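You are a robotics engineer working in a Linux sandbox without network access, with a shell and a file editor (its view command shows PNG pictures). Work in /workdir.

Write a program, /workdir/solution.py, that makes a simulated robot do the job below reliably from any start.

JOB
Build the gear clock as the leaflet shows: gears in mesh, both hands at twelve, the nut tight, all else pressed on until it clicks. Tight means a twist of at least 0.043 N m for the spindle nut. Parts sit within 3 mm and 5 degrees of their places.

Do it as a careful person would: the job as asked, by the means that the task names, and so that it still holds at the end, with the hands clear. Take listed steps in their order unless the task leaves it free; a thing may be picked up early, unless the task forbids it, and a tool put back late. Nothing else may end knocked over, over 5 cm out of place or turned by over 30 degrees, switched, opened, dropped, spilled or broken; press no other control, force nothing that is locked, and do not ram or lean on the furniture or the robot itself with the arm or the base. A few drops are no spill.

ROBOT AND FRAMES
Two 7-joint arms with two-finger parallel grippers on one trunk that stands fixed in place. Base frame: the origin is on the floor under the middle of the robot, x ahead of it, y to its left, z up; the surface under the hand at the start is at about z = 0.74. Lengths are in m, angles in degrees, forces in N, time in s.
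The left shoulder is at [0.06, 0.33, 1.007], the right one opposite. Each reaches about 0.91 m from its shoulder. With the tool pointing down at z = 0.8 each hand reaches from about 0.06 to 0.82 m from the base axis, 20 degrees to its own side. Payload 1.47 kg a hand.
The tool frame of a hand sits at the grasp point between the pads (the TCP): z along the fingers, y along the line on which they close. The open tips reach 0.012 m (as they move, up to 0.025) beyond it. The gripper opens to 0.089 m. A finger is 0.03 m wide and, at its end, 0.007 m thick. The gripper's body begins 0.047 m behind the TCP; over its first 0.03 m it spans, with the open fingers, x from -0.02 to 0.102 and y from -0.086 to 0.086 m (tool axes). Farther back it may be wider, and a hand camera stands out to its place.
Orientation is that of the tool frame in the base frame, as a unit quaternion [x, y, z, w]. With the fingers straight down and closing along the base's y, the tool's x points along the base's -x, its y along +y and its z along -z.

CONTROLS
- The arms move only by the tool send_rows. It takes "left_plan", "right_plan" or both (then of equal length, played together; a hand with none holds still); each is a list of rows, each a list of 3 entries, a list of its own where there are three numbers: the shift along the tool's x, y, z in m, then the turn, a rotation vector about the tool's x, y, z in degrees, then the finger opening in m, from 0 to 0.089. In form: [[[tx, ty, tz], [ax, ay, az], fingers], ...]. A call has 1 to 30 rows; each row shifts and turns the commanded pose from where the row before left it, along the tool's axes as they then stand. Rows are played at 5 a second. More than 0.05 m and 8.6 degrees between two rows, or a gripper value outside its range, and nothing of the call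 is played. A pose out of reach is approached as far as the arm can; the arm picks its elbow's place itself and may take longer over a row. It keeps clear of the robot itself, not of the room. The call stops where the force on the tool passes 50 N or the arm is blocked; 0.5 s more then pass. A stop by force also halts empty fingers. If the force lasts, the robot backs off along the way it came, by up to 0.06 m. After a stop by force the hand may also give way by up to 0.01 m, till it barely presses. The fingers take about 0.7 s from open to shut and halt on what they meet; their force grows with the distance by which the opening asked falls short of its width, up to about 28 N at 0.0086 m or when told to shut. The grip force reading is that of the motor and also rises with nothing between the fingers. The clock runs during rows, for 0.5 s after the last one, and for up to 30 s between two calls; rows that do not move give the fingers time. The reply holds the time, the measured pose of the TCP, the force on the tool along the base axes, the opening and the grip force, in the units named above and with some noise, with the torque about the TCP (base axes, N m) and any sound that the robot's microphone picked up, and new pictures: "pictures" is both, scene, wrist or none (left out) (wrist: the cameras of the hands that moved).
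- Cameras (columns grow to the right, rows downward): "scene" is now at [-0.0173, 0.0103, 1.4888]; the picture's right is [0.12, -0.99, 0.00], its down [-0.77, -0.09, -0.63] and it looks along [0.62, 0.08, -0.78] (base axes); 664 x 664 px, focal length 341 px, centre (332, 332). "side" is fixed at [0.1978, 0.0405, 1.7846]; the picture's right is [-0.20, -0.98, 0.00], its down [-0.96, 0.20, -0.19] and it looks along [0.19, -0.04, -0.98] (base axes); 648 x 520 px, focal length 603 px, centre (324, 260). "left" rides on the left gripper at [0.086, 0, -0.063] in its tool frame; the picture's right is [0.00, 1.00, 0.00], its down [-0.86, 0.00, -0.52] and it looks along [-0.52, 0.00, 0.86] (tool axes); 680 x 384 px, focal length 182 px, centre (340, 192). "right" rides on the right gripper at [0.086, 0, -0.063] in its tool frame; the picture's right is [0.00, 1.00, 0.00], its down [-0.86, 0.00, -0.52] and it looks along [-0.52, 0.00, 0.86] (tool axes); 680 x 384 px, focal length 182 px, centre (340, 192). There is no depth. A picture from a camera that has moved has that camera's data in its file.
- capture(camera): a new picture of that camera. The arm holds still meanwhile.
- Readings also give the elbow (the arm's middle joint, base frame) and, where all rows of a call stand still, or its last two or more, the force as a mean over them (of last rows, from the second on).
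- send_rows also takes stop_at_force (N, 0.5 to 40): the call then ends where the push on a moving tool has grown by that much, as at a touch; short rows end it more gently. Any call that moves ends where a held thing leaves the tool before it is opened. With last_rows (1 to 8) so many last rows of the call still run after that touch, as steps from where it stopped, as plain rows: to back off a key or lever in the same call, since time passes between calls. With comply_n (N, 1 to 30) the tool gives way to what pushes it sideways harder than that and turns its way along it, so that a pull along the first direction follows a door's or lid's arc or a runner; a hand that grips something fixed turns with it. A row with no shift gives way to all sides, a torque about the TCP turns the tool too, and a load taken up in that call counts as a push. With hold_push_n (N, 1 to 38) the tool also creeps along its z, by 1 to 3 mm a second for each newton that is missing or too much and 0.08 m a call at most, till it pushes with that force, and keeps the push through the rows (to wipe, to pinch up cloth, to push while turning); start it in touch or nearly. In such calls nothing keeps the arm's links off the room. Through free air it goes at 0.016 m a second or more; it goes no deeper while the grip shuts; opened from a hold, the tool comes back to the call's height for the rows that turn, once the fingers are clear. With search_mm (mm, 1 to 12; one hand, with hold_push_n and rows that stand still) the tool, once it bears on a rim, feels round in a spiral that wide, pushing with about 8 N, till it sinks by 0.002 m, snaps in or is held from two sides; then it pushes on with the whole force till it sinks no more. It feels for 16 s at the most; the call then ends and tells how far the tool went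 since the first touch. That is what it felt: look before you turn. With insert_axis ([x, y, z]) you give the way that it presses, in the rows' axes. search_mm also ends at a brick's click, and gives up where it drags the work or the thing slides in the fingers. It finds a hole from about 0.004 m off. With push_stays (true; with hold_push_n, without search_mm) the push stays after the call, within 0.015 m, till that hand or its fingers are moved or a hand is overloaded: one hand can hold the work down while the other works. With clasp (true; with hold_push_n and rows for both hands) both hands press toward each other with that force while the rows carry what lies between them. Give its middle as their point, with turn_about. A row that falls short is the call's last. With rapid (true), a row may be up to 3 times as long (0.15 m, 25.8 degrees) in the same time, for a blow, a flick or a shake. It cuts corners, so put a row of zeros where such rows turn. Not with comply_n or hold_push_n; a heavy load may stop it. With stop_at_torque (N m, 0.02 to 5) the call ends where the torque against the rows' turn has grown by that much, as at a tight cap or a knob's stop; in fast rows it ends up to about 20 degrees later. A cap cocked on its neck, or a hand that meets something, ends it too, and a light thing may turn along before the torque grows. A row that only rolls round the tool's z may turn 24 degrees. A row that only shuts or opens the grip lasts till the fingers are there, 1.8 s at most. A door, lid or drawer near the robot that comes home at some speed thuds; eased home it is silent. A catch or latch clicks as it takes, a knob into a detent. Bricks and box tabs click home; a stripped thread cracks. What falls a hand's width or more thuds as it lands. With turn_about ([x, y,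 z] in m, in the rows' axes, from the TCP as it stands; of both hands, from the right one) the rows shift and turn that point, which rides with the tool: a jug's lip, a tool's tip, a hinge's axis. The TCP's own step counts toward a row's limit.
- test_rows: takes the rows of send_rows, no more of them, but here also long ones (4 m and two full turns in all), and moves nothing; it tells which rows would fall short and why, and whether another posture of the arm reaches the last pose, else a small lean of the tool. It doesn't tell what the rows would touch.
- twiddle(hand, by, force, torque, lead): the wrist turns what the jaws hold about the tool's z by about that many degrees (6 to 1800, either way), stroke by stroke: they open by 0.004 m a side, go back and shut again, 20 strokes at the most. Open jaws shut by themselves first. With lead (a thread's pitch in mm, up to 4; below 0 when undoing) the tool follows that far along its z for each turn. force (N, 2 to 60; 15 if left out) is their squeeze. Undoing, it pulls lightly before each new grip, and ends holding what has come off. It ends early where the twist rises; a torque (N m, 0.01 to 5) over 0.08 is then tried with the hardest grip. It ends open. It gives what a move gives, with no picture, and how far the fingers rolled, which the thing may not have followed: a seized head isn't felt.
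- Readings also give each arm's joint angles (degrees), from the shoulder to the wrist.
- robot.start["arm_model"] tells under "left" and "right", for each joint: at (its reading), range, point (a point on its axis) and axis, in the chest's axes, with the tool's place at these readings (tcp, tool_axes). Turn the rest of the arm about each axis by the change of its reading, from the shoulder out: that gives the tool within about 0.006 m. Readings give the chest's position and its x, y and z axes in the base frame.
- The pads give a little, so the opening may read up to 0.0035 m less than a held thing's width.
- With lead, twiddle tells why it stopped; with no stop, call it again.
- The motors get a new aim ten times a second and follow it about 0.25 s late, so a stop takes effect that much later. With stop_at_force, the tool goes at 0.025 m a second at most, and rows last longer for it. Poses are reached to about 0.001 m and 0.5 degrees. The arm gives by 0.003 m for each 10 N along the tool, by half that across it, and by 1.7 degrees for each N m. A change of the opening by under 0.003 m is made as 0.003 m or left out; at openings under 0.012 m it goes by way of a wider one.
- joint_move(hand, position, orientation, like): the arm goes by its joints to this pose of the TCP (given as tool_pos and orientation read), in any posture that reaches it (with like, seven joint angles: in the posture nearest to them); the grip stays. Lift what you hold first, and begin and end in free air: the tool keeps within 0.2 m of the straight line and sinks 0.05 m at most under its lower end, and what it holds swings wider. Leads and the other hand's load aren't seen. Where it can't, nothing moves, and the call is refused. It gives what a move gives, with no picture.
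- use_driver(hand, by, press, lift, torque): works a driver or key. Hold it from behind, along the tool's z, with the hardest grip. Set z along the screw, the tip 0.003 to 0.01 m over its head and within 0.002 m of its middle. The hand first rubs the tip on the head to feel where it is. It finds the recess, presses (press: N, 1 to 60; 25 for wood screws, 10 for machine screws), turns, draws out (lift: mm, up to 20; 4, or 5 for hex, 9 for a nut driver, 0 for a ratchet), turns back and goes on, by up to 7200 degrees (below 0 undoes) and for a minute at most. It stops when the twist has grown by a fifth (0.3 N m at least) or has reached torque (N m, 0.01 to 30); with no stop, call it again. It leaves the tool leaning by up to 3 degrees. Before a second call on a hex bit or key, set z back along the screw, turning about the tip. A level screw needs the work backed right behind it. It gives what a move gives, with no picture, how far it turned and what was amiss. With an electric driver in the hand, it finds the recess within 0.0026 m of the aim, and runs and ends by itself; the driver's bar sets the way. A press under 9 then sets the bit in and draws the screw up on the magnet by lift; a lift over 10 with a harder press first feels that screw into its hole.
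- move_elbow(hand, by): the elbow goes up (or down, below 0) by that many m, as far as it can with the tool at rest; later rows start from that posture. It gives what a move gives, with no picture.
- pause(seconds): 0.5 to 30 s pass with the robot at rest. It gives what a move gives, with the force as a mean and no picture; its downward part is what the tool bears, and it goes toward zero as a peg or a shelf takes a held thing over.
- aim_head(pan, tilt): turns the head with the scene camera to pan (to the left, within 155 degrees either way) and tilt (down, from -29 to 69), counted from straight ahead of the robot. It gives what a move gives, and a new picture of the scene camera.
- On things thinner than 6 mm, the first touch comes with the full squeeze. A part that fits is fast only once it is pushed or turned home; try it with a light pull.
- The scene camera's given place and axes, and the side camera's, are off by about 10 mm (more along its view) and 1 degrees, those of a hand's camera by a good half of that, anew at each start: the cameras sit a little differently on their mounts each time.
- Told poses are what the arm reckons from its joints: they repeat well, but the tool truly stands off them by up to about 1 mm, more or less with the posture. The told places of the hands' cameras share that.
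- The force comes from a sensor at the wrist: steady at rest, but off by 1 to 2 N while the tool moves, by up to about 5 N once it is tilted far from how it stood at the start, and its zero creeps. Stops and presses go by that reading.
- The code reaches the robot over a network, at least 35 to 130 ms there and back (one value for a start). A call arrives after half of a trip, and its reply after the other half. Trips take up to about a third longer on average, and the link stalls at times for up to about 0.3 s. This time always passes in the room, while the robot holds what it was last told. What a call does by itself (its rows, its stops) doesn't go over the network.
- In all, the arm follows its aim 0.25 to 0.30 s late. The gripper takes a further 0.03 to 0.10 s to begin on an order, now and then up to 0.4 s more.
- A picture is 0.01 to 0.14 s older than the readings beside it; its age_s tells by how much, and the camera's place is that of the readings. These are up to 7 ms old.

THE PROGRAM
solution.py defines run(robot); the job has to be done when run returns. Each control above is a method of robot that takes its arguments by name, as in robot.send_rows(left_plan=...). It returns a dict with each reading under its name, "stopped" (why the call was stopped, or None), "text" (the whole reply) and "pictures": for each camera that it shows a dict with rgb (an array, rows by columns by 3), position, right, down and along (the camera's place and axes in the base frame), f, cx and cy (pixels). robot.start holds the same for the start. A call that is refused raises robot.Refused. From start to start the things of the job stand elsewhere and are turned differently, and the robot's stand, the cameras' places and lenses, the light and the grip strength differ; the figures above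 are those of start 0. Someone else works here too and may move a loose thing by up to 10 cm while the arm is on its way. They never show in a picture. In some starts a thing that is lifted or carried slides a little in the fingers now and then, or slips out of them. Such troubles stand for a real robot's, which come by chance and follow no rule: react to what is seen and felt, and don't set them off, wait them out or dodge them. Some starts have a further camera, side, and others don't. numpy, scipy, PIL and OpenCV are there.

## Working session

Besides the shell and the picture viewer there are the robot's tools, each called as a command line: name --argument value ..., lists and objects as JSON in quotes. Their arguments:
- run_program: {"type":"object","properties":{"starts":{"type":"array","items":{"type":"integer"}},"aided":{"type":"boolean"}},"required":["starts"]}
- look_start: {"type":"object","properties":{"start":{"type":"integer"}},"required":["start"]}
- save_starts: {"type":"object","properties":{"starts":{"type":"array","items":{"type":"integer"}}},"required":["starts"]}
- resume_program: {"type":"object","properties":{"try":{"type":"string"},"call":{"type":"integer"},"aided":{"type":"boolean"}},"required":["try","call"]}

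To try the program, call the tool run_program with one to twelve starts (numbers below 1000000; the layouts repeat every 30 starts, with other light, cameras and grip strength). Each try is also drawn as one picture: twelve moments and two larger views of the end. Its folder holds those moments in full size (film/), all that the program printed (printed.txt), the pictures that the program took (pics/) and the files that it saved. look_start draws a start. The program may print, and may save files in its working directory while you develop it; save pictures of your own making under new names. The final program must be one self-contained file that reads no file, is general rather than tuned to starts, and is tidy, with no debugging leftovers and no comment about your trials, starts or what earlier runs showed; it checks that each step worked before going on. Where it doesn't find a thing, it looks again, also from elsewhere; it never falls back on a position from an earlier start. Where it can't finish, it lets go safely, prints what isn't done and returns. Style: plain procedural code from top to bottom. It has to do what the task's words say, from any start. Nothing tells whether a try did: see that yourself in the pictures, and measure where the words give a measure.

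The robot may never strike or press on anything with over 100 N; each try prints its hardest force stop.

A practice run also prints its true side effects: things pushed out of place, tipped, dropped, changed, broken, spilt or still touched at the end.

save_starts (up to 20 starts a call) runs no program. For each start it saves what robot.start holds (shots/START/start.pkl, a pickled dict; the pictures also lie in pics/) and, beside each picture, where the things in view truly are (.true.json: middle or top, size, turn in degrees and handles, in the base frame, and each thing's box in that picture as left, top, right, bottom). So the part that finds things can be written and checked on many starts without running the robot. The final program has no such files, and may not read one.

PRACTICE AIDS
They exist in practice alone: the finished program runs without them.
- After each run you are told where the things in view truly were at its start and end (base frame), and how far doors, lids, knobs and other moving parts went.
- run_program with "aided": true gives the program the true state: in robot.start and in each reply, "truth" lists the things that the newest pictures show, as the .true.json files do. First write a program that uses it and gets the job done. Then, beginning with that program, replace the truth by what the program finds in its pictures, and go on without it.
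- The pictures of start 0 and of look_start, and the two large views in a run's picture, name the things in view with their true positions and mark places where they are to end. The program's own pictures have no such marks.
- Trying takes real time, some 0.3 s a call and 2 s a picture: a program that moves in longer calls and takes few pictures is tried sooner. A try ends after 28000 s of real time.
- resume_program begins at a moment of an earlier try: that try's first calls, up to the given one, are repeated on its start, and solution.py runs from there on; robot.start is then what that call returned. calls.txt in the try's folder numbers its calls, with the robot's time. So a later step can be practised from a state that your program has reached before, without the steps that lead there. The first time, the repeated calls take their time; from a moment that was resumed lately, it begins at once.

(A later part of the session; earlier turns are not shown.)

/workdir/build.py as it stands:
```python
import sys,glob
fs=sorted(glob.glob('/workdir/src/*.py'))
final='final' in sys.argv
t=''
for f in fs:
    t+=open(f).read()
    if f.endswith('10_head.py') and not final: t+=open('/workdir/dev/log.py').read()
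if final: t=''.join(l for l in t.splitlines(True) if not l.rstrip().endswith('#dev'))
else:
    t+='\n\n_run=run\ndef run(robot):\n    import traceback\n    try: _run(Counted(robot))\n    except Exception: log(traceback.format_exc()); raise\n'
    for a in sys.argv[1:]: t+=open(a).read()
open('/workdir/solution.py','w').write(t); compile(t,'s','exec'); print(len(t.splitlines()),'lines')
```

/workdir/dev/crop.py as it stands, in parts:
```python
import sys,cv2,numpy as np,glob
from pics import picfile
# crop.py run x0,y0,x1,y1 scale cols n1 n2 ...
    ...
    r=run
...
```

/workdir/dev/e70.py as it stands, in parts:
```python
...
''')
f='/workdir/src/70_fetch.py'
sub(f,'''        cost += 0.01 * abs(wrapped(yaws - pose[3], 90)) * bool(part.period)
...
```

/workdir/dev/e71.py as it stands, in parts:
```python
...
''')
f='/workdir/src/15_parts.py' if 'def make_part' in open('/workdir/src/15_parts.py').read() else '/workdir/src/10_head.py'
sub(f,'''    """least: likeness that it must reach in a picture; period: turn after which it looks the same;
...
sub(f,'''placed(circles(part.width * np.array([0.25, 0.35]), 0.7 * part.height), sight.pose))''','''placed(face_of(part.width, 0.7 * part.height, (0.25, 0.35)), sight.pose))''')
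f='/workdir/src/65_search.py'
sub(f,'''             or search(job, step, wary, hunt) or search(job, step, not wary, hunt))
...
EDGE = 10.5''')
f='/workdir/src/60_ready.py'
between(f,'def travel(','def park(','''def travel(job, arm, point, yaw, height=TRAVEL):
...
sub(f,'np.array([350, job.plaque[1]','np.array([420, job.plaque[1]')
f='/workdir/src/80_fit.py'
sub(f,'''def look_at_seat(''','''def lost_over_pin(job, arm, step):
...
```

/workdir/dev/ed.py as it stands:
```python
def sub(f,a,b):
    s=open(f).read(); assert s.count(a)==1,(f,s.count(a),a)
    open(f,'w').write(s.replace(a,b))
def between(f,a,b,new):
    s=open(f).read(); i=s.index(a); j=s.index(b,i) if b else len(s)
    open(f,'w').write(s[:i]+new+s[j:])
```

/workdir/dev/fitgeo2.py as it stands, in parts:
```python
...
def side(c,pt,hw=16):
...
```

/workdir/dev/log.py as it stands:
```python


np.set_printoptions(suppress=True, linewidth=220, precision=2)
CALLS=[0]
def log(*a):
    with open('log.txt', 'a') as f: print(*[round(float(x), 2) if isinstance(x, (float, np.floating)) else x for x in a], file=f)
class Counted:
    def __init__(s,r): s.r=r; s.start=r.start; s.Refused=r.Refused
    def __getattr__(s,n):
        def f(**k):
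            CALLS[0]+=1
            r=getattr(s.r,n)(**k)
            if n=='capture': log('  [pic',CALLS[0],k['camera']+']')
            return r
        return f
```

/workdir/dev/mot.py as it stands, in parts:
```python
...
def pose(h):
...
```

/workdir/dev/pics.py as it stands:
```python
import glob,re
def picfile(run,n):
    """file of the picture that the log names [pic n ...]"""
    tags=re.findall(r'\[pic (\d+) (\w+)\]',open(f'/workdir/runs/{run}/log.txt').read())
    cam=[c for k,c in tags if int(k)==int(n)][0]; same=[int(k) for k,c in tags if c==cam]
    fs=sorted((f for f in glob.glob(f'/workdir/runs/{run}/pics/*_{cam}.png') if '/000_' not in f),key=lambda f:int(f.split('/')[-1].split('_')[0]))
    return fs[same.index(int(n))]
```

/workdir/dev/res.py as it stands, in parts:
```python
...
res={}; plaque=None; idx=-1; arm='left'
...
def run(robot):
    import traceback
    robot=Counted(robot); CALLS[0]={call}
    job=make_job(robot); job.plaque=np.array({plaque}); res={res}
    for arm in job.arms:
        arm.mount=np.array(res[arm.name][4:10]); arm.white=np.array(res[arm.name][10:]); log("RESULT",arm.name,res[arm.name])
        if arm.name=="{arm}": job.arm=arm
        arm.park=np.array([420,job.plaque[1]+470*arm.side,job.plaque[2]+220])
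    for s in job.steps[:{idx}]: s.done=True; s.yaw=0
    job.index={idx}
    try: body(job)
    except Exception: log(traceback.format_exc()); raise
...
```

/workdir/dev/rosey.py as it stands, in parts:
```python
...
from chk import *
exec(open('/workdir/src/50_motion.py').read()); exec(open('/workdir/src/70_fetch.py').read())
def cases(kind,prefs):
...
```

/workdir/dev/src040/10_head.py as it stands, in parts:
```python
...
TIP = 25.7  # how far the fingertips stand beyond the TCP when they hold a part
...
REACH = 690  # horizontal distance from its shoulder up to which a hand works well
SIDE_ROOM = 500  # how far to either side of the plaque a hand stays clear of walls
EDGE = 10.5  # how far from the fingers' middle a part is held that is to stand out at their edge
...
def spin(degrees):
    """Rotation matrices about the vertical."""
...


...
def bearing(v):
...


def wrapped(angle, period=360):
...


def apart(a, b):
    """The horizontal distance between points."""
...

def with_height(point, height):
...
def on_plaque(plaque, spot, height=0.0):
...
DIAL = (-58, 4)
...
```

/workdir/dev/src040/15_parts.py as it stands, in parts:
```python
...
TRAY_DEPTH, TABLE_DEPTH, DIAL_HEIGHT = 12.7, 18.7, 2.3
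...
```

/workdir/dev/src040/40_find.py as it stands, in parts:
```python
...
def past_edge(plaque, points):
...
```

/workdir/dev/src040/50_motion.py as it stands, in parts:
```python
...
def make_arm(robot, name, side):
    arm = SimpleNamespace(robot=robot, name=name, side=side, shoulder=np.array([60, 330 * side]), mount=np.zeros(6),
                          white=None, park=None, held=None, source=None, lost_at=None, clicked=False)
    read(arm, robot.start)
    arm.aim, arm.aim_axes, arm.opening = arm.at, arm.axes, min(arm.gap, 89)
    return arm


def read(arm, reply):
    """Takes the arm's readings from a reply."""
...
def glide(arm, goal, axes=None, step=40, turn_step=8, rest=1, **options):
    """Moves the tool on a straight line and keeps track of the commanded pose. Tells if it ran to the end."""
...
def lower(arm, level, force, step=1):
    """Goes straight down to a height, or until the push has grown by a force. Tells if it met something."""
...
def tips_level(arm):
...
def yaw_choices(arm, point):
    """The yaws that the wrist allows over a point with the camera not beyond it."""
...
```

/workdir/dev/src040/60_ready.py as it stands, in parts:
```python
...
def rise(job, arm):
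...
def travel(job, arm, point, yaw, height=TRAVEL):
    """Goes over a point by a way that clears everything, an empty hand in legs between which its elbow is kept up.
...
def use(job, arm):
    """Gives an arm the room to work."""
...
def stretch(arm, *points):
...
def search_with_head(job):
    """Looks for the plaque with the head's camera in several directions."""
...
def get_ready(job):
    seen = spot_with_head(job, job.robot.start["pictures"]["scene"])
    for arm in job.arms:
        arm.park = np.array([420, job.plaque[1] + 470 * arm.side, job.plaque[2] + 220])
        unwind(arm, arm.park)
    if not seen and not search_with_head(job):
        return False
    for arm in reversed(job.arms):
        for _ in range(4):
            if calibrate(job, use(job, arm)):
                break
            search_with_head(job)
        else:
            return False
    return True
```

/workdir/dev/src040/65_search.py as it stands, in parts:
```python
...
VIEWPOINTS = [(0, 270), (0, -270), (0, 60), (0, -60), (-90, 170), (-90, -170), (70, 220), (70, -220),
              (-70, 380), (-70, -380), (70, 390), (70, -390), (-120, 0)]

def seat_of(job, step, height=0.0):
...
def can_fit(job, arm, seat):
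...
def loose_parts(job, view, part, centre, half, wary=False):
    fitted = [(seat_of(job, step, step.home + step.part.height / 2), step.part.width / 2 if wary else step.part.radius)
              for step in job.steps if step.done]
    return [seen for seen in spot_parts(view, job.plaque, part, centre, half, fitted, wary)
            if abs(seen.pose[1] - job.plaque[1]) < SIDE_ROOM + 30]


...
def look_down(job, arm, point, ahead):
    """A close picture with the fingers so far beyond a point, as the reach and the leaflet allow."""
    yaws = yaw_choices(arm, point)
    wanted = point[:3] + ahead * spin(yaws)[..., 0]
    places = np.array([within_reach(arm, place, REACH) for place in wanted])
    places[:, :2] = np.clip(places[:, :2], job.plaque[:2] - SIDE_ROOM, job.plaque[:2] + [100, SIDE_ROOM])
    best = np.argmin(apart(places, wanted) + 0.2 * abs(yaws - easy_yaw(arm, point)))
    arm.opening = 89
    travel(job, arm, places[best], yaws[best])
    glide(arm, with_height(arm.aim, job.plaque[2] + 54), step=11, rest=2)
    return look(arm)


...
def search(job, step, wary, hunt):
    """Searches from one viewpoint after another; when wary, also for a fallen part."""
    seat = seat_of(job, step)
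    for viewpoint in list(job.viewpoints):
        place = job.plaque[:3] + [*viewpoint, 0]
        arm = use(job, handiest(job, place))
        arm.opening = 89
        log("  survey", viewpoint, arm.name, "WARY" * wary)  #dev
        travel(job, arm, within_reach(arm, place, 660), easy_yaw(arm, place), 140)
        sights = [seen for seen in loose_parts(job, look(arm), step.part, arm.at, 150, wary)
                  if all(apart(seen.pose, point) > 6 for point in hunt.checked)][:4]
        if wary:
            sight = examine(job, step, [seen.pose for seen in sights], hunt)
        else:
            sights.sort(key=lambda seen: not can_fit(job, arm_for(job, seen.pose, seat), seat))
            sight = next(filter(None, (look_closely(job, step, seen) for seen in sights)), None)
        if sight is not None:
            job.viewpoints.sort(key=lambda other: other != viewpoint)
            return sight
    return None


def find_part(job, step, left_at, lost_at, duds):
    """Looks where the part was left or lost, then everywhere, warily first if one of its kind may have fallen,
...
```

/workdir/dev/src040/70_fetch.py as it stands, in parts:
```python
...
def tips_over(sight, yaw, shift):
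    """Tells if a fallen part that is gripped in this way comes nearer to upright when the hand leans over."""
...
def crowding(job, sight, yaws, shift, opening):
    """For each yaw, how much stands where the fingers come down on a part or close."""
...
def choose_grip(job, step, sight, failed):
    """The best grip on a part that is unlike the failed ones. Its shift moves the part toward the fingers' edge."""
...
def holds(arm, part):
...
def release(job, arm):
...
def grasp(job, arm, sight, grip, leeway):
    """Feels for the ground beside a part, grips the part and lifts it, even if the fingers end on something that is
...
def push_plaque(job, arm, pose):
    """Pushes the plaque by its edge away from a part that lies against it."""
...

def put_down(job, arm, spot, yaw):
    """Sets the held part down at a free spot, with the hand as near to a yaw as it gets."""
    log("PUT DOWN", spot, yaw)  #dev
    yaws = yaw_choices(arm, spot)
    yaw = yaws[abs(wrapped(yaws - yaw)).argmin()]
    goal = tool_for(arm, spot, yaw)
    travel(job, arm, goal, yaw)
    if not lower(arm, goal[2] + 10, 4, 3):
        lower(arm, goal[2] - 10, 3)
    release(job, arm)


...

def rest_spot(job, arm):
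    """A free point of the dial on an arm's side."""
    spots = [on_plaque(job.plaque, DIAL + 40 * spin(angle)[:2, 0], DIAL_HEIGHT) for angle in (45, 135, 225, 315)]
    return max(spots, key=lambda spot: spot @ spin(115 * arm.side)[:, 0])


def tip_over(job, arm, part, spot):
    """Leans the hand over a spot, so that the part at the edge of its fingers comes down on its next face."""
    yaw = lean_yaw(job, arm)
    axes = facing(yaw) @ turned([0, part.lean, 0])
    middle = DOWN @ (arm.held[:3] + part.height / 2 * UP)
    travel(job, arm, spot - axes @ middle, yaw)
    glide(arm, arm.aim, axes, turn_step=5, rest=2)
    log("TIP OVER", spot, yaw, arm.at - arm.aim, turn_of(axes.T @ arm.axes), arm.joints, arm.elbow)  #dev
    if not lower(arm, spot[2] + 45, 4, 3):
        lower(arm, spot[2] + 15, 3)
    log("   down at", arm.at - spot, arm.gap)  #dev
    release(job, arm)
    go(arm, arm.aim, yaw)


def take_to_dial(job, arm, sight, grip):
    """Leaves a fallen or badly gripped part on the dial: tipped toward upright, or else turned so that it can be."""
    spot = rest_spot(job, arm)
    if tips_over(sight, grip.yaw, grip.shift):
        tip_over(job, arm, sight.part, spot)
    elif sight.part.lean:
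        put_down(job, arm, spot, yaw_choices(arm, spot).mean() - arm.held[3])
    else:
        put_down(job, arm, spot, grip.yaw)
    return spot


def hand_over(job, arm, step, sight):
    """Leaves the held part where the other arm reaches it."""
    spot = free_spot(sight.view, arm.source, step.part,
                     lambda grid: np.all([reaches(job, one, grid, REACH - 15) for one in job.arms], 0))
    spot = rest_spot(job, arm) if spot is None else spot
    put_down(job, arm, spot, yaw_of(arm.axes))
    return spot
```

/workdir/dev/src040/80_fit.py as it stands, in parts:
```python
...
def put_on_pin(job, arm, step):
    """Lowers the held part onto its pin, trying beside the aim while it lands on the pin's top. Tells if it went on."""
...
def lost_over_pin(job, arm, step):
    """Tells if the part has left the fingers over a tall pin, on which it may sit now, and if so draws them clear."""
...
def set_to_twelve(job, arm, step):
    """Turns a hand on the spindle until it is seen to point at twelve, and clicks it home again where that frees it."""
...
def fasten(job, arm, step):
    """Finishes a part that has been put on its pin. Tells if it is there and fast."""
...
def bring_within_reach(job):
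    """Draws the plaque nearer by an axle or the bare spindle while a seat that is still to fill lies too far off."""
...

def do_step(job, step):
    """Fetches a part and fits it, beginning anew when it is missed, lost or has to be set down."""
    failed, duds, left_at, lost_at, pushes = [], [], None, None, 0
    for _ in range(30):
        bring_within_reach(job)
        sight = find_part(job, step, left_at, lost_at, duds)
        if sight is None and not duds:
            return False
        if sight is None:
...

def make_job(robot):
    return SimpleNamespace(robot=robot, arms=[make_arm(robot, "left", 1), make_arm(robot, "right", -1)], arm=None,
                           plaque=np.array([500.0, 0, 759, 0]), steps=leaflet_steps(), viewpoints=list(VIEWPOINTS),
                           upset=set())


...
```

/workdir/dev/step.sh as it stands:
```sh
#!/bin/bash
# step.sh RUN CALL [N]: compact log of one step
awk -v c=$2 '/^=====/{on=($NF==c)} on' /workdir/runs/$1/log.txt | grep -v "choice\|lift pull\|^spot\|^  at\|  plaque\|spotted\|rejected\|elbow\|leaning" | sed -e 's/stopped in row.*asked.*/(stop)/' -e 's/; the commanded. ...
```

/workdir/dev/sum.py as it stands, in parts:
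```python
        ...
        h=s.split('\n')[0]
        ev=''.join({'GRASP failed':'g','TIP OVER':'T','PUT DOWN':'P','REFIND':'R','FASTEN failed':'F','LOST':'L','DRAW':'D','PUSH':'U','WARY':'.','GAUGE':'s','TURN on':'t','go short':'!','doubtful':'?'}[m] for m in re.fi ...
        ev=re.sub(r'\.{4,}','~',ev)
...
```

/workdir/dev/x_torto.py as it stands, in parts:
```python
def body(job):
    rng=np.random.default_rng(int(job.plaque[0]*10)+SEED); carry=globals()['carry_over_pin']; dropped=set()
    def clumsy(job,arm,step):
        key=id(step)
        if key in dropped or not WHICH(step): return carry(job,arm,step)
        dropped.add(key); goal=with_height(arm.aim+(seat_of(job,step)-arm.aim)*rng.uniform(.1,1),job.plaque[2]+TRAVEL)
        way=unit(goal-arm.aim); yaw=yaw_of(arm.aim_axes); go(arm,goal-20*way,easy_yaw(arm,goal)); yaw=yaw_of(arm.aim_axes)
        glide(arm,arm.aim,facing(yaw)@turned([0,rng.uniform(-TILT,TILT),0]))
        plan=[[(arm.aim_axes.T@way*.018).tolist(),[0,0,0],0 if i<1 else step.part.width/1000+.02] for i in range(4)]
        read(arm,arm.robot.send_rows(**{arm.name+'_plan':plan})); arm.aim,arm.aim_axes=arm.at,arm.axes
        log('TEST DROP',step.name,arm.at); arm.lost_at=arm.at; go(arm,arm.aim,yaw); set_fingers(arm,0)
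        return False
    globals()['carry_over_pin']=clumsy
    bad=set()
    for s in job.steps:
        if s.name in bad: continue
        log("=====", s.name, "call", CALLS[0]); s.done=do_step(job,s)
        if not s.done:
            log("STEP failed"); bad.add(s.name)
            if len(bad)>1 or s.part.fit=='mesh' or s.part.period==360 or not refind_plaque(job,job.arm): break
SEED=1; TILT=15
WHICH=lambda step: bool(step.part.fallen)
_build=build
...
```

```bash
cd /workdir/dev && python3 crop.py 039_start22 200,40,480,280 1.8 3 1619 1979 039_start4:1621 && W=200 ./step.sh 039_start22 1560 9;  W=200 ./step.sh 039_start4 1596 7; awk -v c=1288 '/^=====/{on=($NF==c)} on' ../runs/039_start10/log.txt | grep "survey\|pic" | tr '\n' ' ' | sed -e 's/  */ /g' | cut -c1-700
```

```text
===== brown rose call 1560| survey (0, -270) right | felt 0.66 yaw -18.92 shift 0| grip 28.8 [ 0.11 0.6 -32.02 18.76] [ 504.22 -140.4 745.78]|TEST DROP brown rose [437.6 46. 832.3]|LOST 0.0 [437.6 46.
1586  identify none [450.49 80.71 757.82 126.36] -0.04| survey (0, -270) right WARY
1596  identify none [ 608.41 -343.26 745.12 89.87] 0.14
1600  identify none [ 403.44 -271.32 750.12 179.21] 0.15
1604  identify none [ 403.63 -289.23 745.12 179.07] 0.13
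1608  identify none [ 403.72 -329.18 745.12 180.53] 0.05| survey (0, 270) left WARY| survey (0, 60) left WARY| survey (0, -60) left WARY
1619  identify [475.52 2.55 751.82 232.96] 0.27 62| doubtful| survey (-90, 170) left WARY
1625  identify none [402.88 242.86 750.12 86.39] -0.0
1629  identify none [327.64 187.13 739.12 -0.35] 0.05| survey (-90, -170) right WARY
===== brown rose call 1596| survey (0, -270) right | felt -0.68 yaw -35.68 shift 0| grip 27.6 [ 0.41 0.6 -31.6 35.64] [ 557.88 -239.64 746.5 ]|TEST DROP brown rose [481.2 52.4 834. ]|LOST 0.0 [481.2 5
1621  identify [507.64 -2.41 753.88 -0. ] 0.23 0| doubtful
1625  identify none [447.77 137.24 747.18 180.5 ] 0.12
1633  identify none [475.27 13.39 764.88 12.6 ] 0.04
1637  identify none [492.22 0.31 764.88 -22.54] 0.06
1641  identify [440.92 166.27 752.18 179.72] 0.18 62| doubtful| survey (0, -270) right WARY
1647  identify none [ 703.43 -401.78 741.18 186.29] -0.0
 survey (70, -220) right [pic 1292 right] [pic 1294 right] [pic 1311 left] [pic 1315 left] survey (70, -220) right WARY [pic 1319 right] survey (0, -60) left WARY [pic 1322 left] survey (0, -270) right WARY [pic 1325 right] survey (0, 270) left WARY [pic 1328 left] survey (0, 60) left WARY [pic 1330 left] survey (-90, 170) left WARY [pic 1332 left] survey (-90, -170) right WARY [pic 1336 right] survey (70, 220) left WARY [pic 1339 left] survey (-70, 380) left WARY [pic 1341 left] survey (-70, -380) right WARY [pic 1344 right] [pic 1348 left] survey (70, 390) left WARY [pic 1352 left] [pic 1355 left] [pic 1359 left] [pic 1363 left] [pic 1367 left] survey (70, -390) right WARY [pic 1371 right]
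```

View /workdir/dev/a.png

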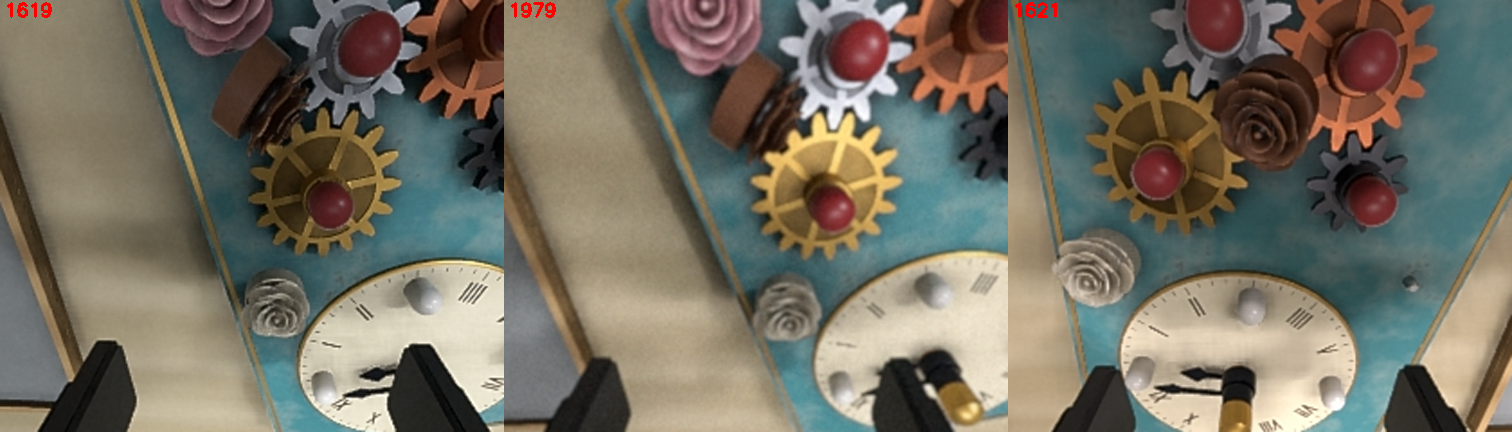

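```bash
cd /workdir && cat > dev/e72.py <<'EOF'
import sys; sys.path.insert(0,'/workdir/dev')
from ed import *
f='/workdir/src/65_search.py'
sub(f,'(-120, 0)]','(-120, 0), (70, 0)]')
sub(f,'abs(seen.pose[1] - job.plaque[1])','abs(seen.pose[1] - job.centre[1])')
sub(f,'job.plaque[:2] - SIDE_ROOM, job.plaque[:2] + [100, SIDE_ROOM]','job.centre - SIDE_ROOM, job.centre + [100, SIDE_ROOM]')
sub(f,'place = job.plaque[:3] + [*viewpoint, 0]','place = with_height(job.centre + viewpoint, job.plaque[2])')
sub('/workdir/src/10_head.py','how far to either side of the plaque a hand stays clear of walls',"how far to either side of the work's centre a hand stays clear of walls")
f='/workdir/src/60_ready.py'
sub(f,'''    if not seen and not search_with_head(job):
        return False
''','''    if not seen and not search_with_head(job):
        return False
    job.centre = job.plaque[:2]
''')
f='/workdir/src/50_motion.py'
sub(f,'white=None, park=None, held=None, source=None, lost_at=None, clicked=False)','white=None, park=None, held=None, source=None, lost_at=None, clicked=False, vacated=[])')
f='/workdir/src/70_fetch.py'
sub(f,'''def put_down(''','''def drag_clear(job, arm, sight):
    """Rests the shut fingers on a part that is hemmed in and drags it toward the most room. Returns where to."""
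    paths = sight.pose[:3] + spin(np.arange(0, 360, 10))[:, None, :, 0] * np.arange(10, 41, 10)[:, None]
    room = np.min([apart(paths, seat_of(job, step)) - step.part.radius * step.done for step in job.steps], 0)
    end = paths[(np.minimum(room, 30) - 0.3 * np.maximum(past_edge(job.plaque, paths), 0)).sum(1).argmax(), -1]
    yaws = yaw_choices(arm, sight.pose)
    cost = crowding(job, sight, yaws, 0, 0) + 0.002 * abs(wrapped(yaws - bearing(end - sight.pose[:3]), 180))
    arm.opening = 0
    log("DRAG", sight.pose, end)  #dev
    if travel(job, arm, sight.pose, yaws[cost.argmin()]) and lower(arm, sight.pose[2] + TIP + 3, 2, 2):
        log("  top", tips_level(arm) - sight.pose[2])  #dev
        glide(arm, with_height(end, arm.aim[2]), step=5, rest=0, hold_push_n=3)
        log("  dragged", arm.at - end, arm.force)  #dev
        arm.aim, arm.aim_axes = arm.at, arm.axes
    rise(job, arm)
    return end


def put_down(''')
between(f,'def rest_spot(','def tip_over(','''def dial_spot(job, arm):
    """A free point of the dial on an arm's side."""
    spots = [on_plaque(job.plaque, DIAL + 40 * spin(angle)[:2, 0], DIAL_HEIGHT) for angle in (45, 135, 225, 315)]
    return max(spots, key=lambda spot: spot @ spin(115 * arm.side)[:, 0])


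def rest_spot(job, arm):
    """A roomy place for a part: where the arm has taken its largest one from, or else on the dial."""
    return max(arm.vacated, key=lambda entry: entry[0], default=(0, dial_spot(job, arm)))[1]


''')
between(f,'def take_to_dial(','def hand_over(','''def set_aside(job, arm, sight, grip):
    """Sets a fallen or badly gripped part down, tipped toward upright or turned so that it can be. Returns where."""
    if tips_over(sight, grip.yaw, grip.shift):
        spot = dial_spot(job, arm)
        tip_over(job, arm, sight.part, spot)
    else:
        spot = rest_spot(job, arm)
        put_down(job, arm, spot, yaw_choices(arm, spot).mean() - arm.held[3] if sight.part.period == 180 else grip.yaw)
    return spot


''')
sub(f,'spot = rest_spot(job, arm) if spot is None else spot','spot = dial_spot(job, arm) if spot is None else spot')
f='/workdir/src/80_fit.py'
between(f,'def do_step(','def make_job(','''def make_room(job, arm, sight):
    """Frees a part that lies against the plaque's edge or among the things on it. Returns where it should be then."""
    if past_edge(job.plaque, sight.pose) < -3:
        return drag_clear(job, arm, sight)
    push_plaque(job, arm, sight.pose)
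    return sight.pose


def do_step(job, step):
    """Fetches a part and fits it, beginning anew when it is missed, lost or has to be set down."""
    failed, duds, left_at, lost_at, shoves = [], [], None, None, 0
    for _ in range(30):
        bring_within_reach(job)
        sight = find_part(job, step, left_at, lost_at, duds)
        if sight is None and not duds:
            return False
        if sight is None:
            duds = []
            continue
        grip = choose_grip(job, step, sight, failed)
        arm = use(job, grip.arm)
        arm.lost_at = None
        higher = grasp(job, arm, sight, grip, 3 + 4 * min(len(failed) + bool(sight.part.lean), 3))
        if arm.held is None:
            log("GRASP failed")  #dev
            failed.append(grip)
            left_at = sight.pose if len(failed) > 1 or step.name in job.upset else None
            beyond = past_edge(job.plaque, sight.pose)
            hemmed = step.name in job.upset and (len(failed) > 2 if beyond < -3 else beyond < step.part.radius + 14)
            if len(failed) > 5 or higher < 3 and arm.gap < 10:
                failed, duds = [], duds + [sight.pose]
            elif hemmed and shoves < 4:
                failed, shoves, left_at, lost_at = [], shoves + 1, make_room(job, arm, sight), None
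            continue
        if step.name not in job.upset and past_edge(job.plaque, arm.source) > 50 and stretch(arm, arm.source) < 620:
            arm.vacated.append((step.part.radius, arm.source))
        if sight.part.lean or sight.slope.any() or grip.shift or higher > 3:
            left_at = set_aside(job, arm, sight, grip)
        elif not can_fit(job, arm, seat_of(job, step)):
            left_at = hand_over(job, arm, step, sight)
        elif put_on_pin(job, arm, step) or lost_over_pin(job, arm, step):
            if fasten(job, arm, step):
                return step.part.period != 360 or set_to_twelve(job, arm, step)
            log("FASTEN failed")  #dev
            left_at, arm.lost_at = None, seat_of(job, step)
        elif holds(arm, step.part):
            left_at = rest_spot(job, arm) if step.name in job.upset else arm.source
            put_down(job, arm, left_at, grip.yaw)
        else:
            log("LOST", arm.gap, arm.lost_at)  #dev
            left_at, arm.lost_at = None, arm.at if arm.lost_at is None else arm.lost_at
            release(job, arm)
        failed, lost_at = [], arm.lost_at
        if lost_at is not None or sight.part.lean:
            job.upset.add(step.name)
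    return False


''')
sub(f,'''                           upset=set())''','''                           centre=None, upset=set())''')
sub('/workdir/dev/res.py','res={res}','res={res}; job.centre=job.plaque[:2]')
EOF
python3 dev/e72.py && sed -i "s/'PUSH':'U'/'PUSH':'U','DRAG':'G'/; s/|PUSH|/|PUSH|DRAG|/" dev/steps.py dev/sum.py && cat > dev/b_rose.py <<'EOF'
def body(job):
    step=next(s for s in job.steps if s.name=='brown rose'); job.upset.add(step.name)
    for s in job.steps[:job.steps.index(step)]: s.done=True
    for a in job.arms: a.vacated=[(20,np.r_[VAC[a.name],job.plaque[2]-TRAY_DEPTH])]
    fp=globals()['find_part']; first=[1]
    def find(job,step,left_at,lost_at,duds):
        if first: first.pop(); left_at=np.r_[AT,job.plaque[2],0]
        return fp(job,step,left_at,lost_at,duds)
    globals()['find_part']=find
    rise(job,job.arm); log("=====", step.name, "call", CALLS[0]); log("RESULT done",do_step(job,step))
AT=[506,-2]; VAC=dict(left=[511,179],right=[556,-299])
EOF
python3 dev/res.py 039_start4 1621 dev/b_rose.py
```

```text
1808 lines
step 17 right [564.09, -3.73, 759.88, 168.12]
```

resume_program --try "039_start4" --call 1621

```text
start 4: the program ran to its end; ended at 3117 s after 380 calls; force stops 0; side effects: none; picture: runs/041_start4/film.png
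truly, at the start (base frame, m): clock plaque middle [0.592, -0.076, 0.764], turned 170.0 degrees; brass gear middle [0.511, 0.179, 0.752], turned 22.0 degrees; silver gear middle [0.509, 0.259, 0.752], turned -13.0 degrees; copper gear middle [0.591, 0.261, 0.752], turned 8.0 degrees; black gear middle [0.593, 0.179, 0.752], turned -20.0 degrees; red axle cap middle [0.493, 0.329, 0.752], turned -90.0 degrees; red axle cap middle [0.539, 0.329, 0.752], turned -90.0 degrees; red axle cap middle [0.585, 0.329, 0.752], turned -90.0 degrees; red axle cap middle [0.631, 0.328, 0.752], turned -90.0 degrees; hour pearl middle [0.502, -0.245, 0.753], turned -90.0 degrees; hour pearl middle [0.502, -0.297, 0.753], turned -90.0 degrees; hour pearl middle [0.502, -0.349, 0.753], turned -90.0 degrees; hour pearl middle [0.502, -0.401, 0.753], turned -90.0 degrees; cream rose stud middle [0.556, -0.299, 0.756], turned -90.0 degrees; pink rose stud middle [0.556, -0.415, 0.756], turned -90.0 degrees; brown rose stud middle [0.556, -0.241, 0.756], turned -90.0 degrees
truly, at the end (base frame, m): clock plaque middle [0.563, -0.005, 0.764], turned 168.0 degrees; brass gear middle [0.514, -0.034, 0.766], turned 2.0 degrees; silver gear middle [0.48, -0.013, 0.766], turned -35.0 degrees; copper gear middle [0.49, 0.025, 0.766], turned -4.0 degrees; black gear middle [0.527, 0.029, 0.766], turned -26.0 degrees; red axle cap middle [0.491, 0.024, 0.779], turned -116.0 degrees; red axle cap middle [0.48, -0.012, 0.779], turned -86.0 degrees; red axle cap middle [0.514, -0.034, 0.779], turned -141.0 degrees; red axle cap middle [0.527, 0.029, 0.779], turned 102.0 degrees; hour pearl middle [0.61, -0.067, 0.768], turned -124.0 degrees; hour pearl middle [0.665, -0.031, 0.768], turned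 -112.0 degrees; hour pearl middle [0.573, -0.012, 0.768], turned -42.0 degrees; hour pearl middle [0.629, 0.025, 0.768], turned 155.0 degrees; cream rose stud middle [0.551, -0.068, 0.768], turned -87.0 degrees; pink rose stud middle [0.452, -0.04, 0.768], turned -2.0 degrees; brown rose stud middle [0.476, 0.07, 0.768], turned 88.0 degrees
```

```bash
cd /workdir && W=260 dev/step.sh 041_start4 1622 22 2>/dev/null | head -5; c=$(grep "^=====" runs/041_start4/log.txt | awk '{print $NF}'); W=260 dev/step.sh 041_start4 $c 24; tail -2 runs/041_start4/log.txt
```

```text
===== brown rose call 1622
1625  identify [505.78 -0.02 753.88 0. ] 0.2 0| felt 22.88 yaw -18.49 shift 0 X
1633  identify [506.71 -2.37 759.88 0. ] 0.27 0| felt 25.47 yaw -115.74 shift 0 X
1641  identify [504.54 -1.51 764.88 0. ] 0.21 0| felt 24.92 yaw -47.54 shift -10.5 X
DRAG [504.54 -1.51 759.88 0. ] [543.93 5.44 759.88]| top 25.92| dragged [-0.33 0.66 48.02] [ 0.1 -2. 0. ]
===== brown rose call 1622
1625  identify [505.78 -0.02 753.88 0. ] 0.2 0| felt 22.88 yaw -18.49 shift 0 X
1633  identify [506.71 -2.37 759.88 0. ] 0.27 0| felt 25.47 yaw -115.74 shift 0 X
1641  identify [504.54 -1.51 764.88 0. ] 0.21 0| felt 24.92 yaw -47.54 shift -10.5 X
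DRAG [504.54 -1.51 759.88 0. ] [543.93 5.44 759.88]| top 25.92| dragged [-0.33 0.66 48.02] [ 0.1 -2. 0. ]
1653  identify none [545.2 -0.29 759.88 -0. ] -0.35
1661  identify [521.03 1.94 759.88 173. ] 0.34 62| doubtful
1665  identify none [509.18 29.62 753.88 0. ] 0.04
1669  identify none [491.55 4.36 753.88 0. ] 0.15
1673  identify none [484.02 96.68 741.18 258.26] -0.01| survey (0, 270) left WARY
1687  identify none [693.97 229.56 747.18 179.67] -0.03| survey (0, -270) right WARY
1697  identify none [ 700.94 -408.11 741.18 179.8 ] 0.02
1701  identify none [ 463.42 -414.02 747.18 2.32] 0.09
1705  identify none [ 700.78 -304.01 741.18 179.64] 0.03| survey (0, 60) left WARY| survey (0, -60) right WARY| survey (-90, 170) left WARY
1724  identify [449.41 160.92 741.18 179.98] 0.21 62| doubtful
1728  identify [449.47 182.27 741.18 179.57] 0.21 62| doubtful
1732  identify none [378.56 10.51 747.18 179.59] -0.02
1736  identify none [357.31 124.63 752.18 180.42] -0.08| survey (-90, -170) right WARY
1745  identify none [612.8 -40.82 756.18 187.1 ] 0.14
1750  identify none [ 457.3 -318.63 741.18 181.12] 0.09
1754  identify none [ 377.07 -231.83 747.18 -0.46] 0.12| survey (70, 220) left WARY
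1762  identify none [693.92 147.65 752.18 179.88] -0.16| survey (70, -220) right WARY| survey (-70, 380) left WARY
1775  identify none [380.83 294.41 752.18 177.25] -0.02| survey (-70, -380) right WARY
1782  identify [ 456.52 -396.98 747.18 180.19] 0.29 62| doubtful
  pressed [-1.2 -1.  14.5] foot -0.77 True
RESULT done True
```

```bash
cd /workdir && python3 - <<'EOF'
import sys; sys.path.insert(0,'/workdir/dev')
from ed import *
f='/workdir/src/70_fetch.py'
sub(f,'''    rise(job, arm)
    return end
''','''    rise(job, arm)
    return (sight.pose[:3] + end) / 2
''')
sub(f,'drags it toward the most room. Returns where to."""','drags it toward the most room.\n\n    Returns where it is if it has rolled along.\n    """')
EOF
sed -i 's/^AT=.*/AT=[475,2]; VAC=dict(left=[454,290],right=[506,-199])/' dev/b_rose.py && python3 dev/res.py 039_start22 1619 dev/b_rose.py; W=150 dev/step.sh 038_start27 803 5
```

```text
1811 lines
step 17 left [531.59, 72.92, 757.82, 196.16]
===== pearl call 803| survey (0, -270) right WARY
809  identify [ 402.29 -244.8 745.18 0. ] 0.81 0| felt 0.12 yaw -29.02 shift 0| grip 11.9 [ 0.21 0.6 -28.2 28.96] [ 402.28 -244.8 745.3 ]|TEST DROP pe
830  identify [487.88 -97.63 762.88 7.81] 0.49 62| felt 15.22 yaw -69.49 shift 10.5 X
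838  identify [487.98 -97.56 762.88 7.5 ] 0.42 62| felt 17.32 yaw -93.49 shift 10.5 X
846  identify [487.91 -97.53 762.88 8.73] 0.4 62| felt 17.92 yaw -43.49 shift 10.5 X
```

resume_program --try "039_start22" --call 1619

```text
start 22: the program ran to its end; ended at 2843 s after 103 calls; force stops 0; side effects: none; picture: runs/042_start22/film.png
truly, at the start (base frame, m): clock plaque middle [0.536, 0.068, 0.764], turned -166.0 degrees; brass gear middle [0.454, 0.29, 0.752], turned 15.0 degrees; silver gear middle [0.462, 0.369, 0.752], turned -20.0 degrees; copper gear middle [0.544, 0.361, 0.752], turned 1.0 degrees; black gear middle [0.536, 0.28, 0.752], turned -27.0 degrees; red axle cap middle [0.455, 0.441, 0.752], turned -97.0 degrees; red axle cap middle [0.501, 0.435, 0.752], turned -97.0 degrees; red axle cap middle [0.546, 0.429, 0.752], turned -97.0 degrees; red axle cap middle [0.592, 0.424, 0.752], turned -97.0 degrees; hour pearl middle [0.452, -0.145, 0.753], turned -90.0 degrees; hour pearl middle [0.452, -0.197, 0.753], turned -90.0 degrees; hour pearl middle [0.452, -0.249, 0.753], turned -90.0 degrees; hour pearl middle [0.452, -0.301, 0.753], turned -90.0 degrees; cream rose stud middle [0.506, -0.199, 0.756], turned -90.0 degrees; pink rose stud middle [0.506, -0.315, 0.756], turned -90.0 degrees; brown rose stud middle [0.506, -0.141, 0.756], turned -90.0 degrees
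truly, at the end (base frame, m): clock plaque middle [0.533, 0.07, 0.764], turned -164.0 degrees; brass gear middle [0.503, 0.023, 0.766], turned -14.0 degrees; silver gear middle [0.462, 0.025, 0.766], turned -70.0 degrees; copper gear middle [0.455, 0.063, 0.766], turned -63.0 degrees; black gear middle [0.484, 0.084, 0.766], turned -60.0 degrees; red axle cap middle [0.454, 0.063, 0.779], turned -139.0 degrees; red axle cap middle [0.522, 0.368, 0.752], turned -148.0 degrees; red axle cap middle [0.461, 0.025, 0.78], turned -151.0 degrees; red axle cap middle [0.503, 0.022, 0.779], turned -140.0 degrees; hour pearl middle [0.602, 0.037, 0.768], turned -166.0 degrees; hour pearl middle [0.544, 0.07, 0.768], turned 128.0 degrees; hour pearl middle [0.576, 0.128, 0.768], turned 63.0 degrees; hour pearl middle [0.635, 0.096, 0.768], turned -140.0 degrees; cream rose stud middle [0.551, 0.01, 0.768], turned -126.0 degrees; pink rose stud middle [0.45, -0.013, 0.768], turned -5.0 degrees; brown rose stud middle [0.419, 0.096, 0.768], turned 90.0 degrees
```

```bash
cd /workdir && W=220 dev/step.sh 042_start22 1620 12; tail -1 runs/042_start22/log.txt; sed -e "s/step=next.*brown rose');/step=job.steps[job.index];/" -e 's/^AT=.*/AT=[488,-97.6]; VAC=dict(left=[418,177],right=[402,-245])/' dev/b_rose.py > dev/b_pearl.py && python3 dev/res.py 038_start27 830 dev/b_pearl.py
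```

```text
===== brown rose call 1620
1623  identify [474.81 2.26 757.82 236.14] 0.31 62| felt 26.7 yaw 17.69 shift -10.5 X
1631  identify [474.84 2.35 757.82 235.1 ] 0.26 62| felt 22.79 yaw -27.3 shift -10.5 X
1643  identify [474.8 0.31 757.82 235.31] 0.27 62| felt 28.42 yaw -120.47 shift 10.5 X
DRAG [474.8 0.31 757.82 235.31] [488.48 -37.28 757.82]| top 28.48| dragged [-1.18 -0.02 51.88] [ 0.1 -1.1 -0.5]
1654  identify [476.37 -21.18 762.82 -0. ] 0.28 0| felt 4.7 yaw -25.44 shift 0 X
1662  identify [476.21 -21.19 762.82 0. ] 0.26 0| felt 5.3 yaw 10.57 shift -10.5| grip 28.4 [-10.36 0.6 -31.58 -10.55] [476.21 -21.19 757.82]|PUT DOWN [ 506. -199. 745.12] 10.57
1678  identify [ 501.18 -198.34 739.12 0. ] 0.42 0| felt 0.66 yaw -76.38 shift 0| grip 29.3 [ 0.28 0.6 -32.12 76.35] [ 501.13 -198.3 745.78]| held [ -0.49 -0. -32.12 76.35] change [-0.77 -0.6 0. -0. ] score 0.39| sunk 0.
RESULT done True
1811 lines
step 9 right [485.49, -35.07, 757.88, 261.18]
```

resume_program --try "038_start27" --call 830

```text
start 27: the program crashed; ended at 1358 s after 0 calls; force stops 0; side effects: none; picture: runs/043_start27/film.png
truly, at the start (base frame, m): clock plaque middle [0.485, -0.035, 0.764], turned -99.0 degrees; brass gear middle [0.418, 0.177, 0.752], turned 22.0 degrees; silver gear middle [0.416, 0.257, 0.752], turned -13.0 degrees; copper gear middle [0.498, 0.259, 0.752], turned 8.0 degrees; black gear middle [0.5, 0.177, 0.752], turned -20.0 degrees; red axle cap middle [0.4, 0.327, 0.752], turned -90.0 degrees; red axle cap middle [0.446, 0.327, 0.752], turned -90.0 degrees; red axle cap middle [0.492, 0.327, 0.752], turned -90.0 degrees; red axle cap middle [0.538, 0.327, 0.752], turned -90.0 degrees; hour pearl middle [0.402, -0.245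, 0.753], turned -90.0 degrees; hour pearl middle [0.402, -0.297, 0.753], turned -90.0 degrees; hour pearl middle [0.402, -0.349, 0.753], turned -90.0 degrees; hour pearl middle [0.402, -0.401, 0.753], turned -90.0 degrees; cream rose stud middle [0.456, -0.299, 0.756], turned -90.0 degrees; pink rose stud middle [0.456, -0.415, 0.756], turned -90.0 degrees; brown rose stud middle [0.456, -0.241, 0.756], turned -90.0 degrees
truly, at the end (base frame, m): clock plaque middle [0.485, -0.035, 0.764], turned -99.0 degrees; brass gear middle [0.516, -0.082, 0.766], turned 1.0 degrees; silver gear middle [0.497, -0.119, 0.766], turned -36.0 degrees; copper gear middle [0.46, -0.11, 0.766], turned -23.0 degrees; black gear middle [0.452, -0.074, 0.766], turned -34.0 degrees; red axle cap middle [0.452, -0.073, 0.779], turned -78.0 degrees; red axle cap middle [0.459, -0.109, 0.779], turned -126.0 degrees; red axle cap middle [0.496, -0.118, 0.779], turned -90.0 degrees; red axle cap middle [0.516, -0.082, 0.779], turned -88.0 degrees; hour pearl middle [0.487, -0.097, 0.765], turned -96.0 degrees; hour pearl middle [0.545, 0.014, 0.768], turned -71.0 degrees; hour pearl middle [0.402, -0.349, 0.753], turned -90.0 degrees; hour pearl middle [0.402, -0.401, 0.753], turned -90.0 degrees; cream rose stud middle [0.456, -0.299, 0.756], turned -90.0 degrees; pink rose stud middle [0.456, -0.415, 0.756], turned -90.0 degrees; brown rose stud middle [0.454, -0.242, 0.756], turned -90.0 degrees
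Traceback (most recent call last):
  File "solution.py", line 1810, in run
    try: body(job)
         ~~~~^^^^^
  File "solution.py", line 1790, in body
    for s in job.steps[:job.steps.index(step)]: s.done=True
                        ~~~~~~~~~~~~~~~^^^^^^
ValueError: The truth value of an array with more than one element is ambiguous. Use a.any() or a.all()
```

```bash
cd /workdir && sed -i '/job.steps.index(step)/d' dev/b_pearl.py && python3 dev/res.py 038_start27 830 dev/b_pearl.py
```

```text
1810 lines
step 9 right [485.49, -35.07, 757.88, 261.18]
```

resume_program --try "038_start27" --call 830

```text
start 27: the program ran to its end; ended at 1888 s after 300 calls; force stops 0; side effects: none; picture: runs/044_start27/film.png
truly, at the start (base frame, m): clock plaque middle [0.485, -0.035, 0.764], turned -99.0 degrees; brass gear middle [0.418, 0.177, 0.752], turned 22.0 degrees; silver gear middle [0.416, 0.257, 0.752], turned -13.0 degrees; copper gear middle [0.498, 0.259, 0.752], turned 8.0 degrees; black gear middle [0.5, 0.177, 0.752], turned -20.0 degrees; red axle cap middle [0.4, 0.327, 0.752], turned -90.0 degrees; red axle cap middle [0.446, 0.327, 0.752], turned -90.0 degrees; red axle cap middle [0.492, 0.327, 0.752], turned -90.0 degrees; red axle cap middle [0.538, 0.327, 0.752], turned -90.0 degrees; hour pearl middle [0.402, -0.245, 0.753], turned -90.0 degrees; hour pearl middle [0.402, -0.297, 0.753], turned -90.0 degrees; hour pearl middle [0.402, -0.349, 0.753], turned -90.0 degrees; hour pearl middle [0.402, -0.401, 0.753], turned -90.0 degrees; cream rose stud middle [0.456, -0.299, 0.756], turned -90.0 degrees; pink rose stud middle [0.456, -0.415, 0.756], turned -90.0 degrees; brown rose stud middle [0.456, -0.241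, 0.756], turned -90.0 degrees
truly, at the end (base frame, m): clock plaque middle [0.485, -0.035, 0.764], turned -99.0 degrees; brass gear middle [0.517, -0.083, 0.766], turned 3.0 degrees; silver gear middle [0.496, -0.119, 0.766], turned -31.0 degrees; copper gear middle [0.459, -0.11, 0.766], turned -23.0 degrees; black gear middle [0.452, -0.074, 0.766], turned -33.0 degrees; red axle cap middle [0.452, -0.073, 0.779], turned -78.0 degrees; red axle cap middle [0.459, -0.109, 0.779], turned -126.0 degrees; red axle cap middle [0.496, -0.119, 0.779], turned -90.0 degrees; red axle cap middle [0.516, -0.083, 0.779], turned -88.0 degrees; hour pearl middle [0.491, -0.025, 0.768], turned -100.0 degrees; hour pearl middle [0.545, 0.014, 0.768], turned -71.0 degrees; hour pearl middle [0.402, -0.349, 0.753], turned -90.0 degrees; hour pearl middle [0.402, -0.401, 0.753], turned -90.0 degrees; cream rose stud middle [0.456, -0.299, 0.756], turned -90.0 degrees; pink rose stud middle [0.456, -0.415, 0.756], turned -90.0 degrees; brown rose stud middle [0.454, -0.242, 0.756], turned -90.0 degrees
```

```bash
cd /workdir && d=$(ls runs | tail -1); W=220 dev/step.sh $d 831 16; tail -1 runs/$d/log.txt
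```

```text
===== pearl call 831
834  identify [488.13 -97.48 762.88 9.13] 0.42 62| felt 14.02 yaw -67.49 shift 10.5 X
842  identify [488.12 -97.51 762.88 7.29] 0.4 62| felt 17.82 yaw -92.5 shift 10.5 X
850  identify [488.1 -97.69 762.88 7.91] 0.44 62| felt 15.52 yaw -43.51 shift 10.5 X
DRAG [488.1 -97.69 757.88 7.91] [481.15 -58.3 757.88]| top 14.92| dragged [ 0.75 -0.1 33.22] [-0.1 0. -0.2]
862  identify [480.28 -87.02 757.88 66.84] 0.74 62| felt 5.12 yaw -22.97 shift 0| !! None stopped in row 2 (right hand): the held thing left the tool| grip 0.0 [ -1.17 0.6 -39.42 89.69] [480.28 -87.02 757.88]| go short r
875  identify [482.28 -80.43 757.88 66.5 ] 0.74 62| felt 5.52 yaw 65.82 shift 10.5| grip 0.0 [ 11.26 0.6 -35.82 0.58] [482.28 -80.43 757.88] X
892  identify [484.89 -83.02 757.88 64.13] 0.73 62| felt 15.52 yaw 48.81 shift 10.5 X
DRAG [484.89 -83.02 757.88 64.13] [477.95 -43.63 757.88]| top 12.22| dragged [ 0.05 0.33 33.52] [ 0.7 0. -1. ]
904  identify [481. -72.08 757.88 0. ] 0.28 0| felt 4.22 yaw -7.68 shift 0 X
912  identify [478.04 -75.32 762.88 51.85] 0.77 62| felt 4.82 yaw 44.89 shift -10.5| grip 6.5 [ -8.97 0.6 -34.62 7.07] [478.04 -75.32 757.88]| !! None stopped in row 1 (left hand): the held thing left the tool X
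924  identify [482.13 -82.36 762.88 43.25] 0.74 62| felt 14.92 yaw 49.67 shift 10.5| grip 0.0 [ 10.23 0.6 -42.22 -6.44] [482.13 -82.36 757.88] X
DRAG [482.13 -82.36 757.88 43.25] [482.13 -42.36 757.88]| top 11.72| dragged [ 0.77 0.26 33.22] [ 0.7 -0.3 -1.1]
939  identify none [476.27 -68.02 751.88 30.63] -0.07
947  identify [480.85 -78.88 762.88 28.1 ] 0.79 62| felt 5.02 yaw 18.83 shift 0| grip 0.0 [ -0.2 0.6 -35.82 9.57] [480.85 -78.88 757.88] X
958  identify [481.76 -85.58 757.88 15.11] 0.81 62| felt 16.82 yaw 78.42 shift 0 X
RESULT done True
```

```bash
cd /workdir && python3 - <<'EOF'
s=open('dev/x_torto.py').read()
s=s.replace("dropped=set()","dropped=[]").replace("if key in dropped or","if dropped.count(key)>1 or").replace("dropped.add(key)","dropped.append(key)")
s=s.replace("for s in job.steps:","for s in job.steps[12:14]:").replace("bool(step.part.fallen)","step.part.period==360").replace(" or s.part.period==360","")
s=s.replace("    bad=set()\n","    bad=set(); job.viewpoints=[v for v in job.viewpoints if v[1]<200]\n")
open('dev/x_torth.py','w').write(s)
EOF
python3 build.py dev/x_torth.py
```

```text
1813 lines
```

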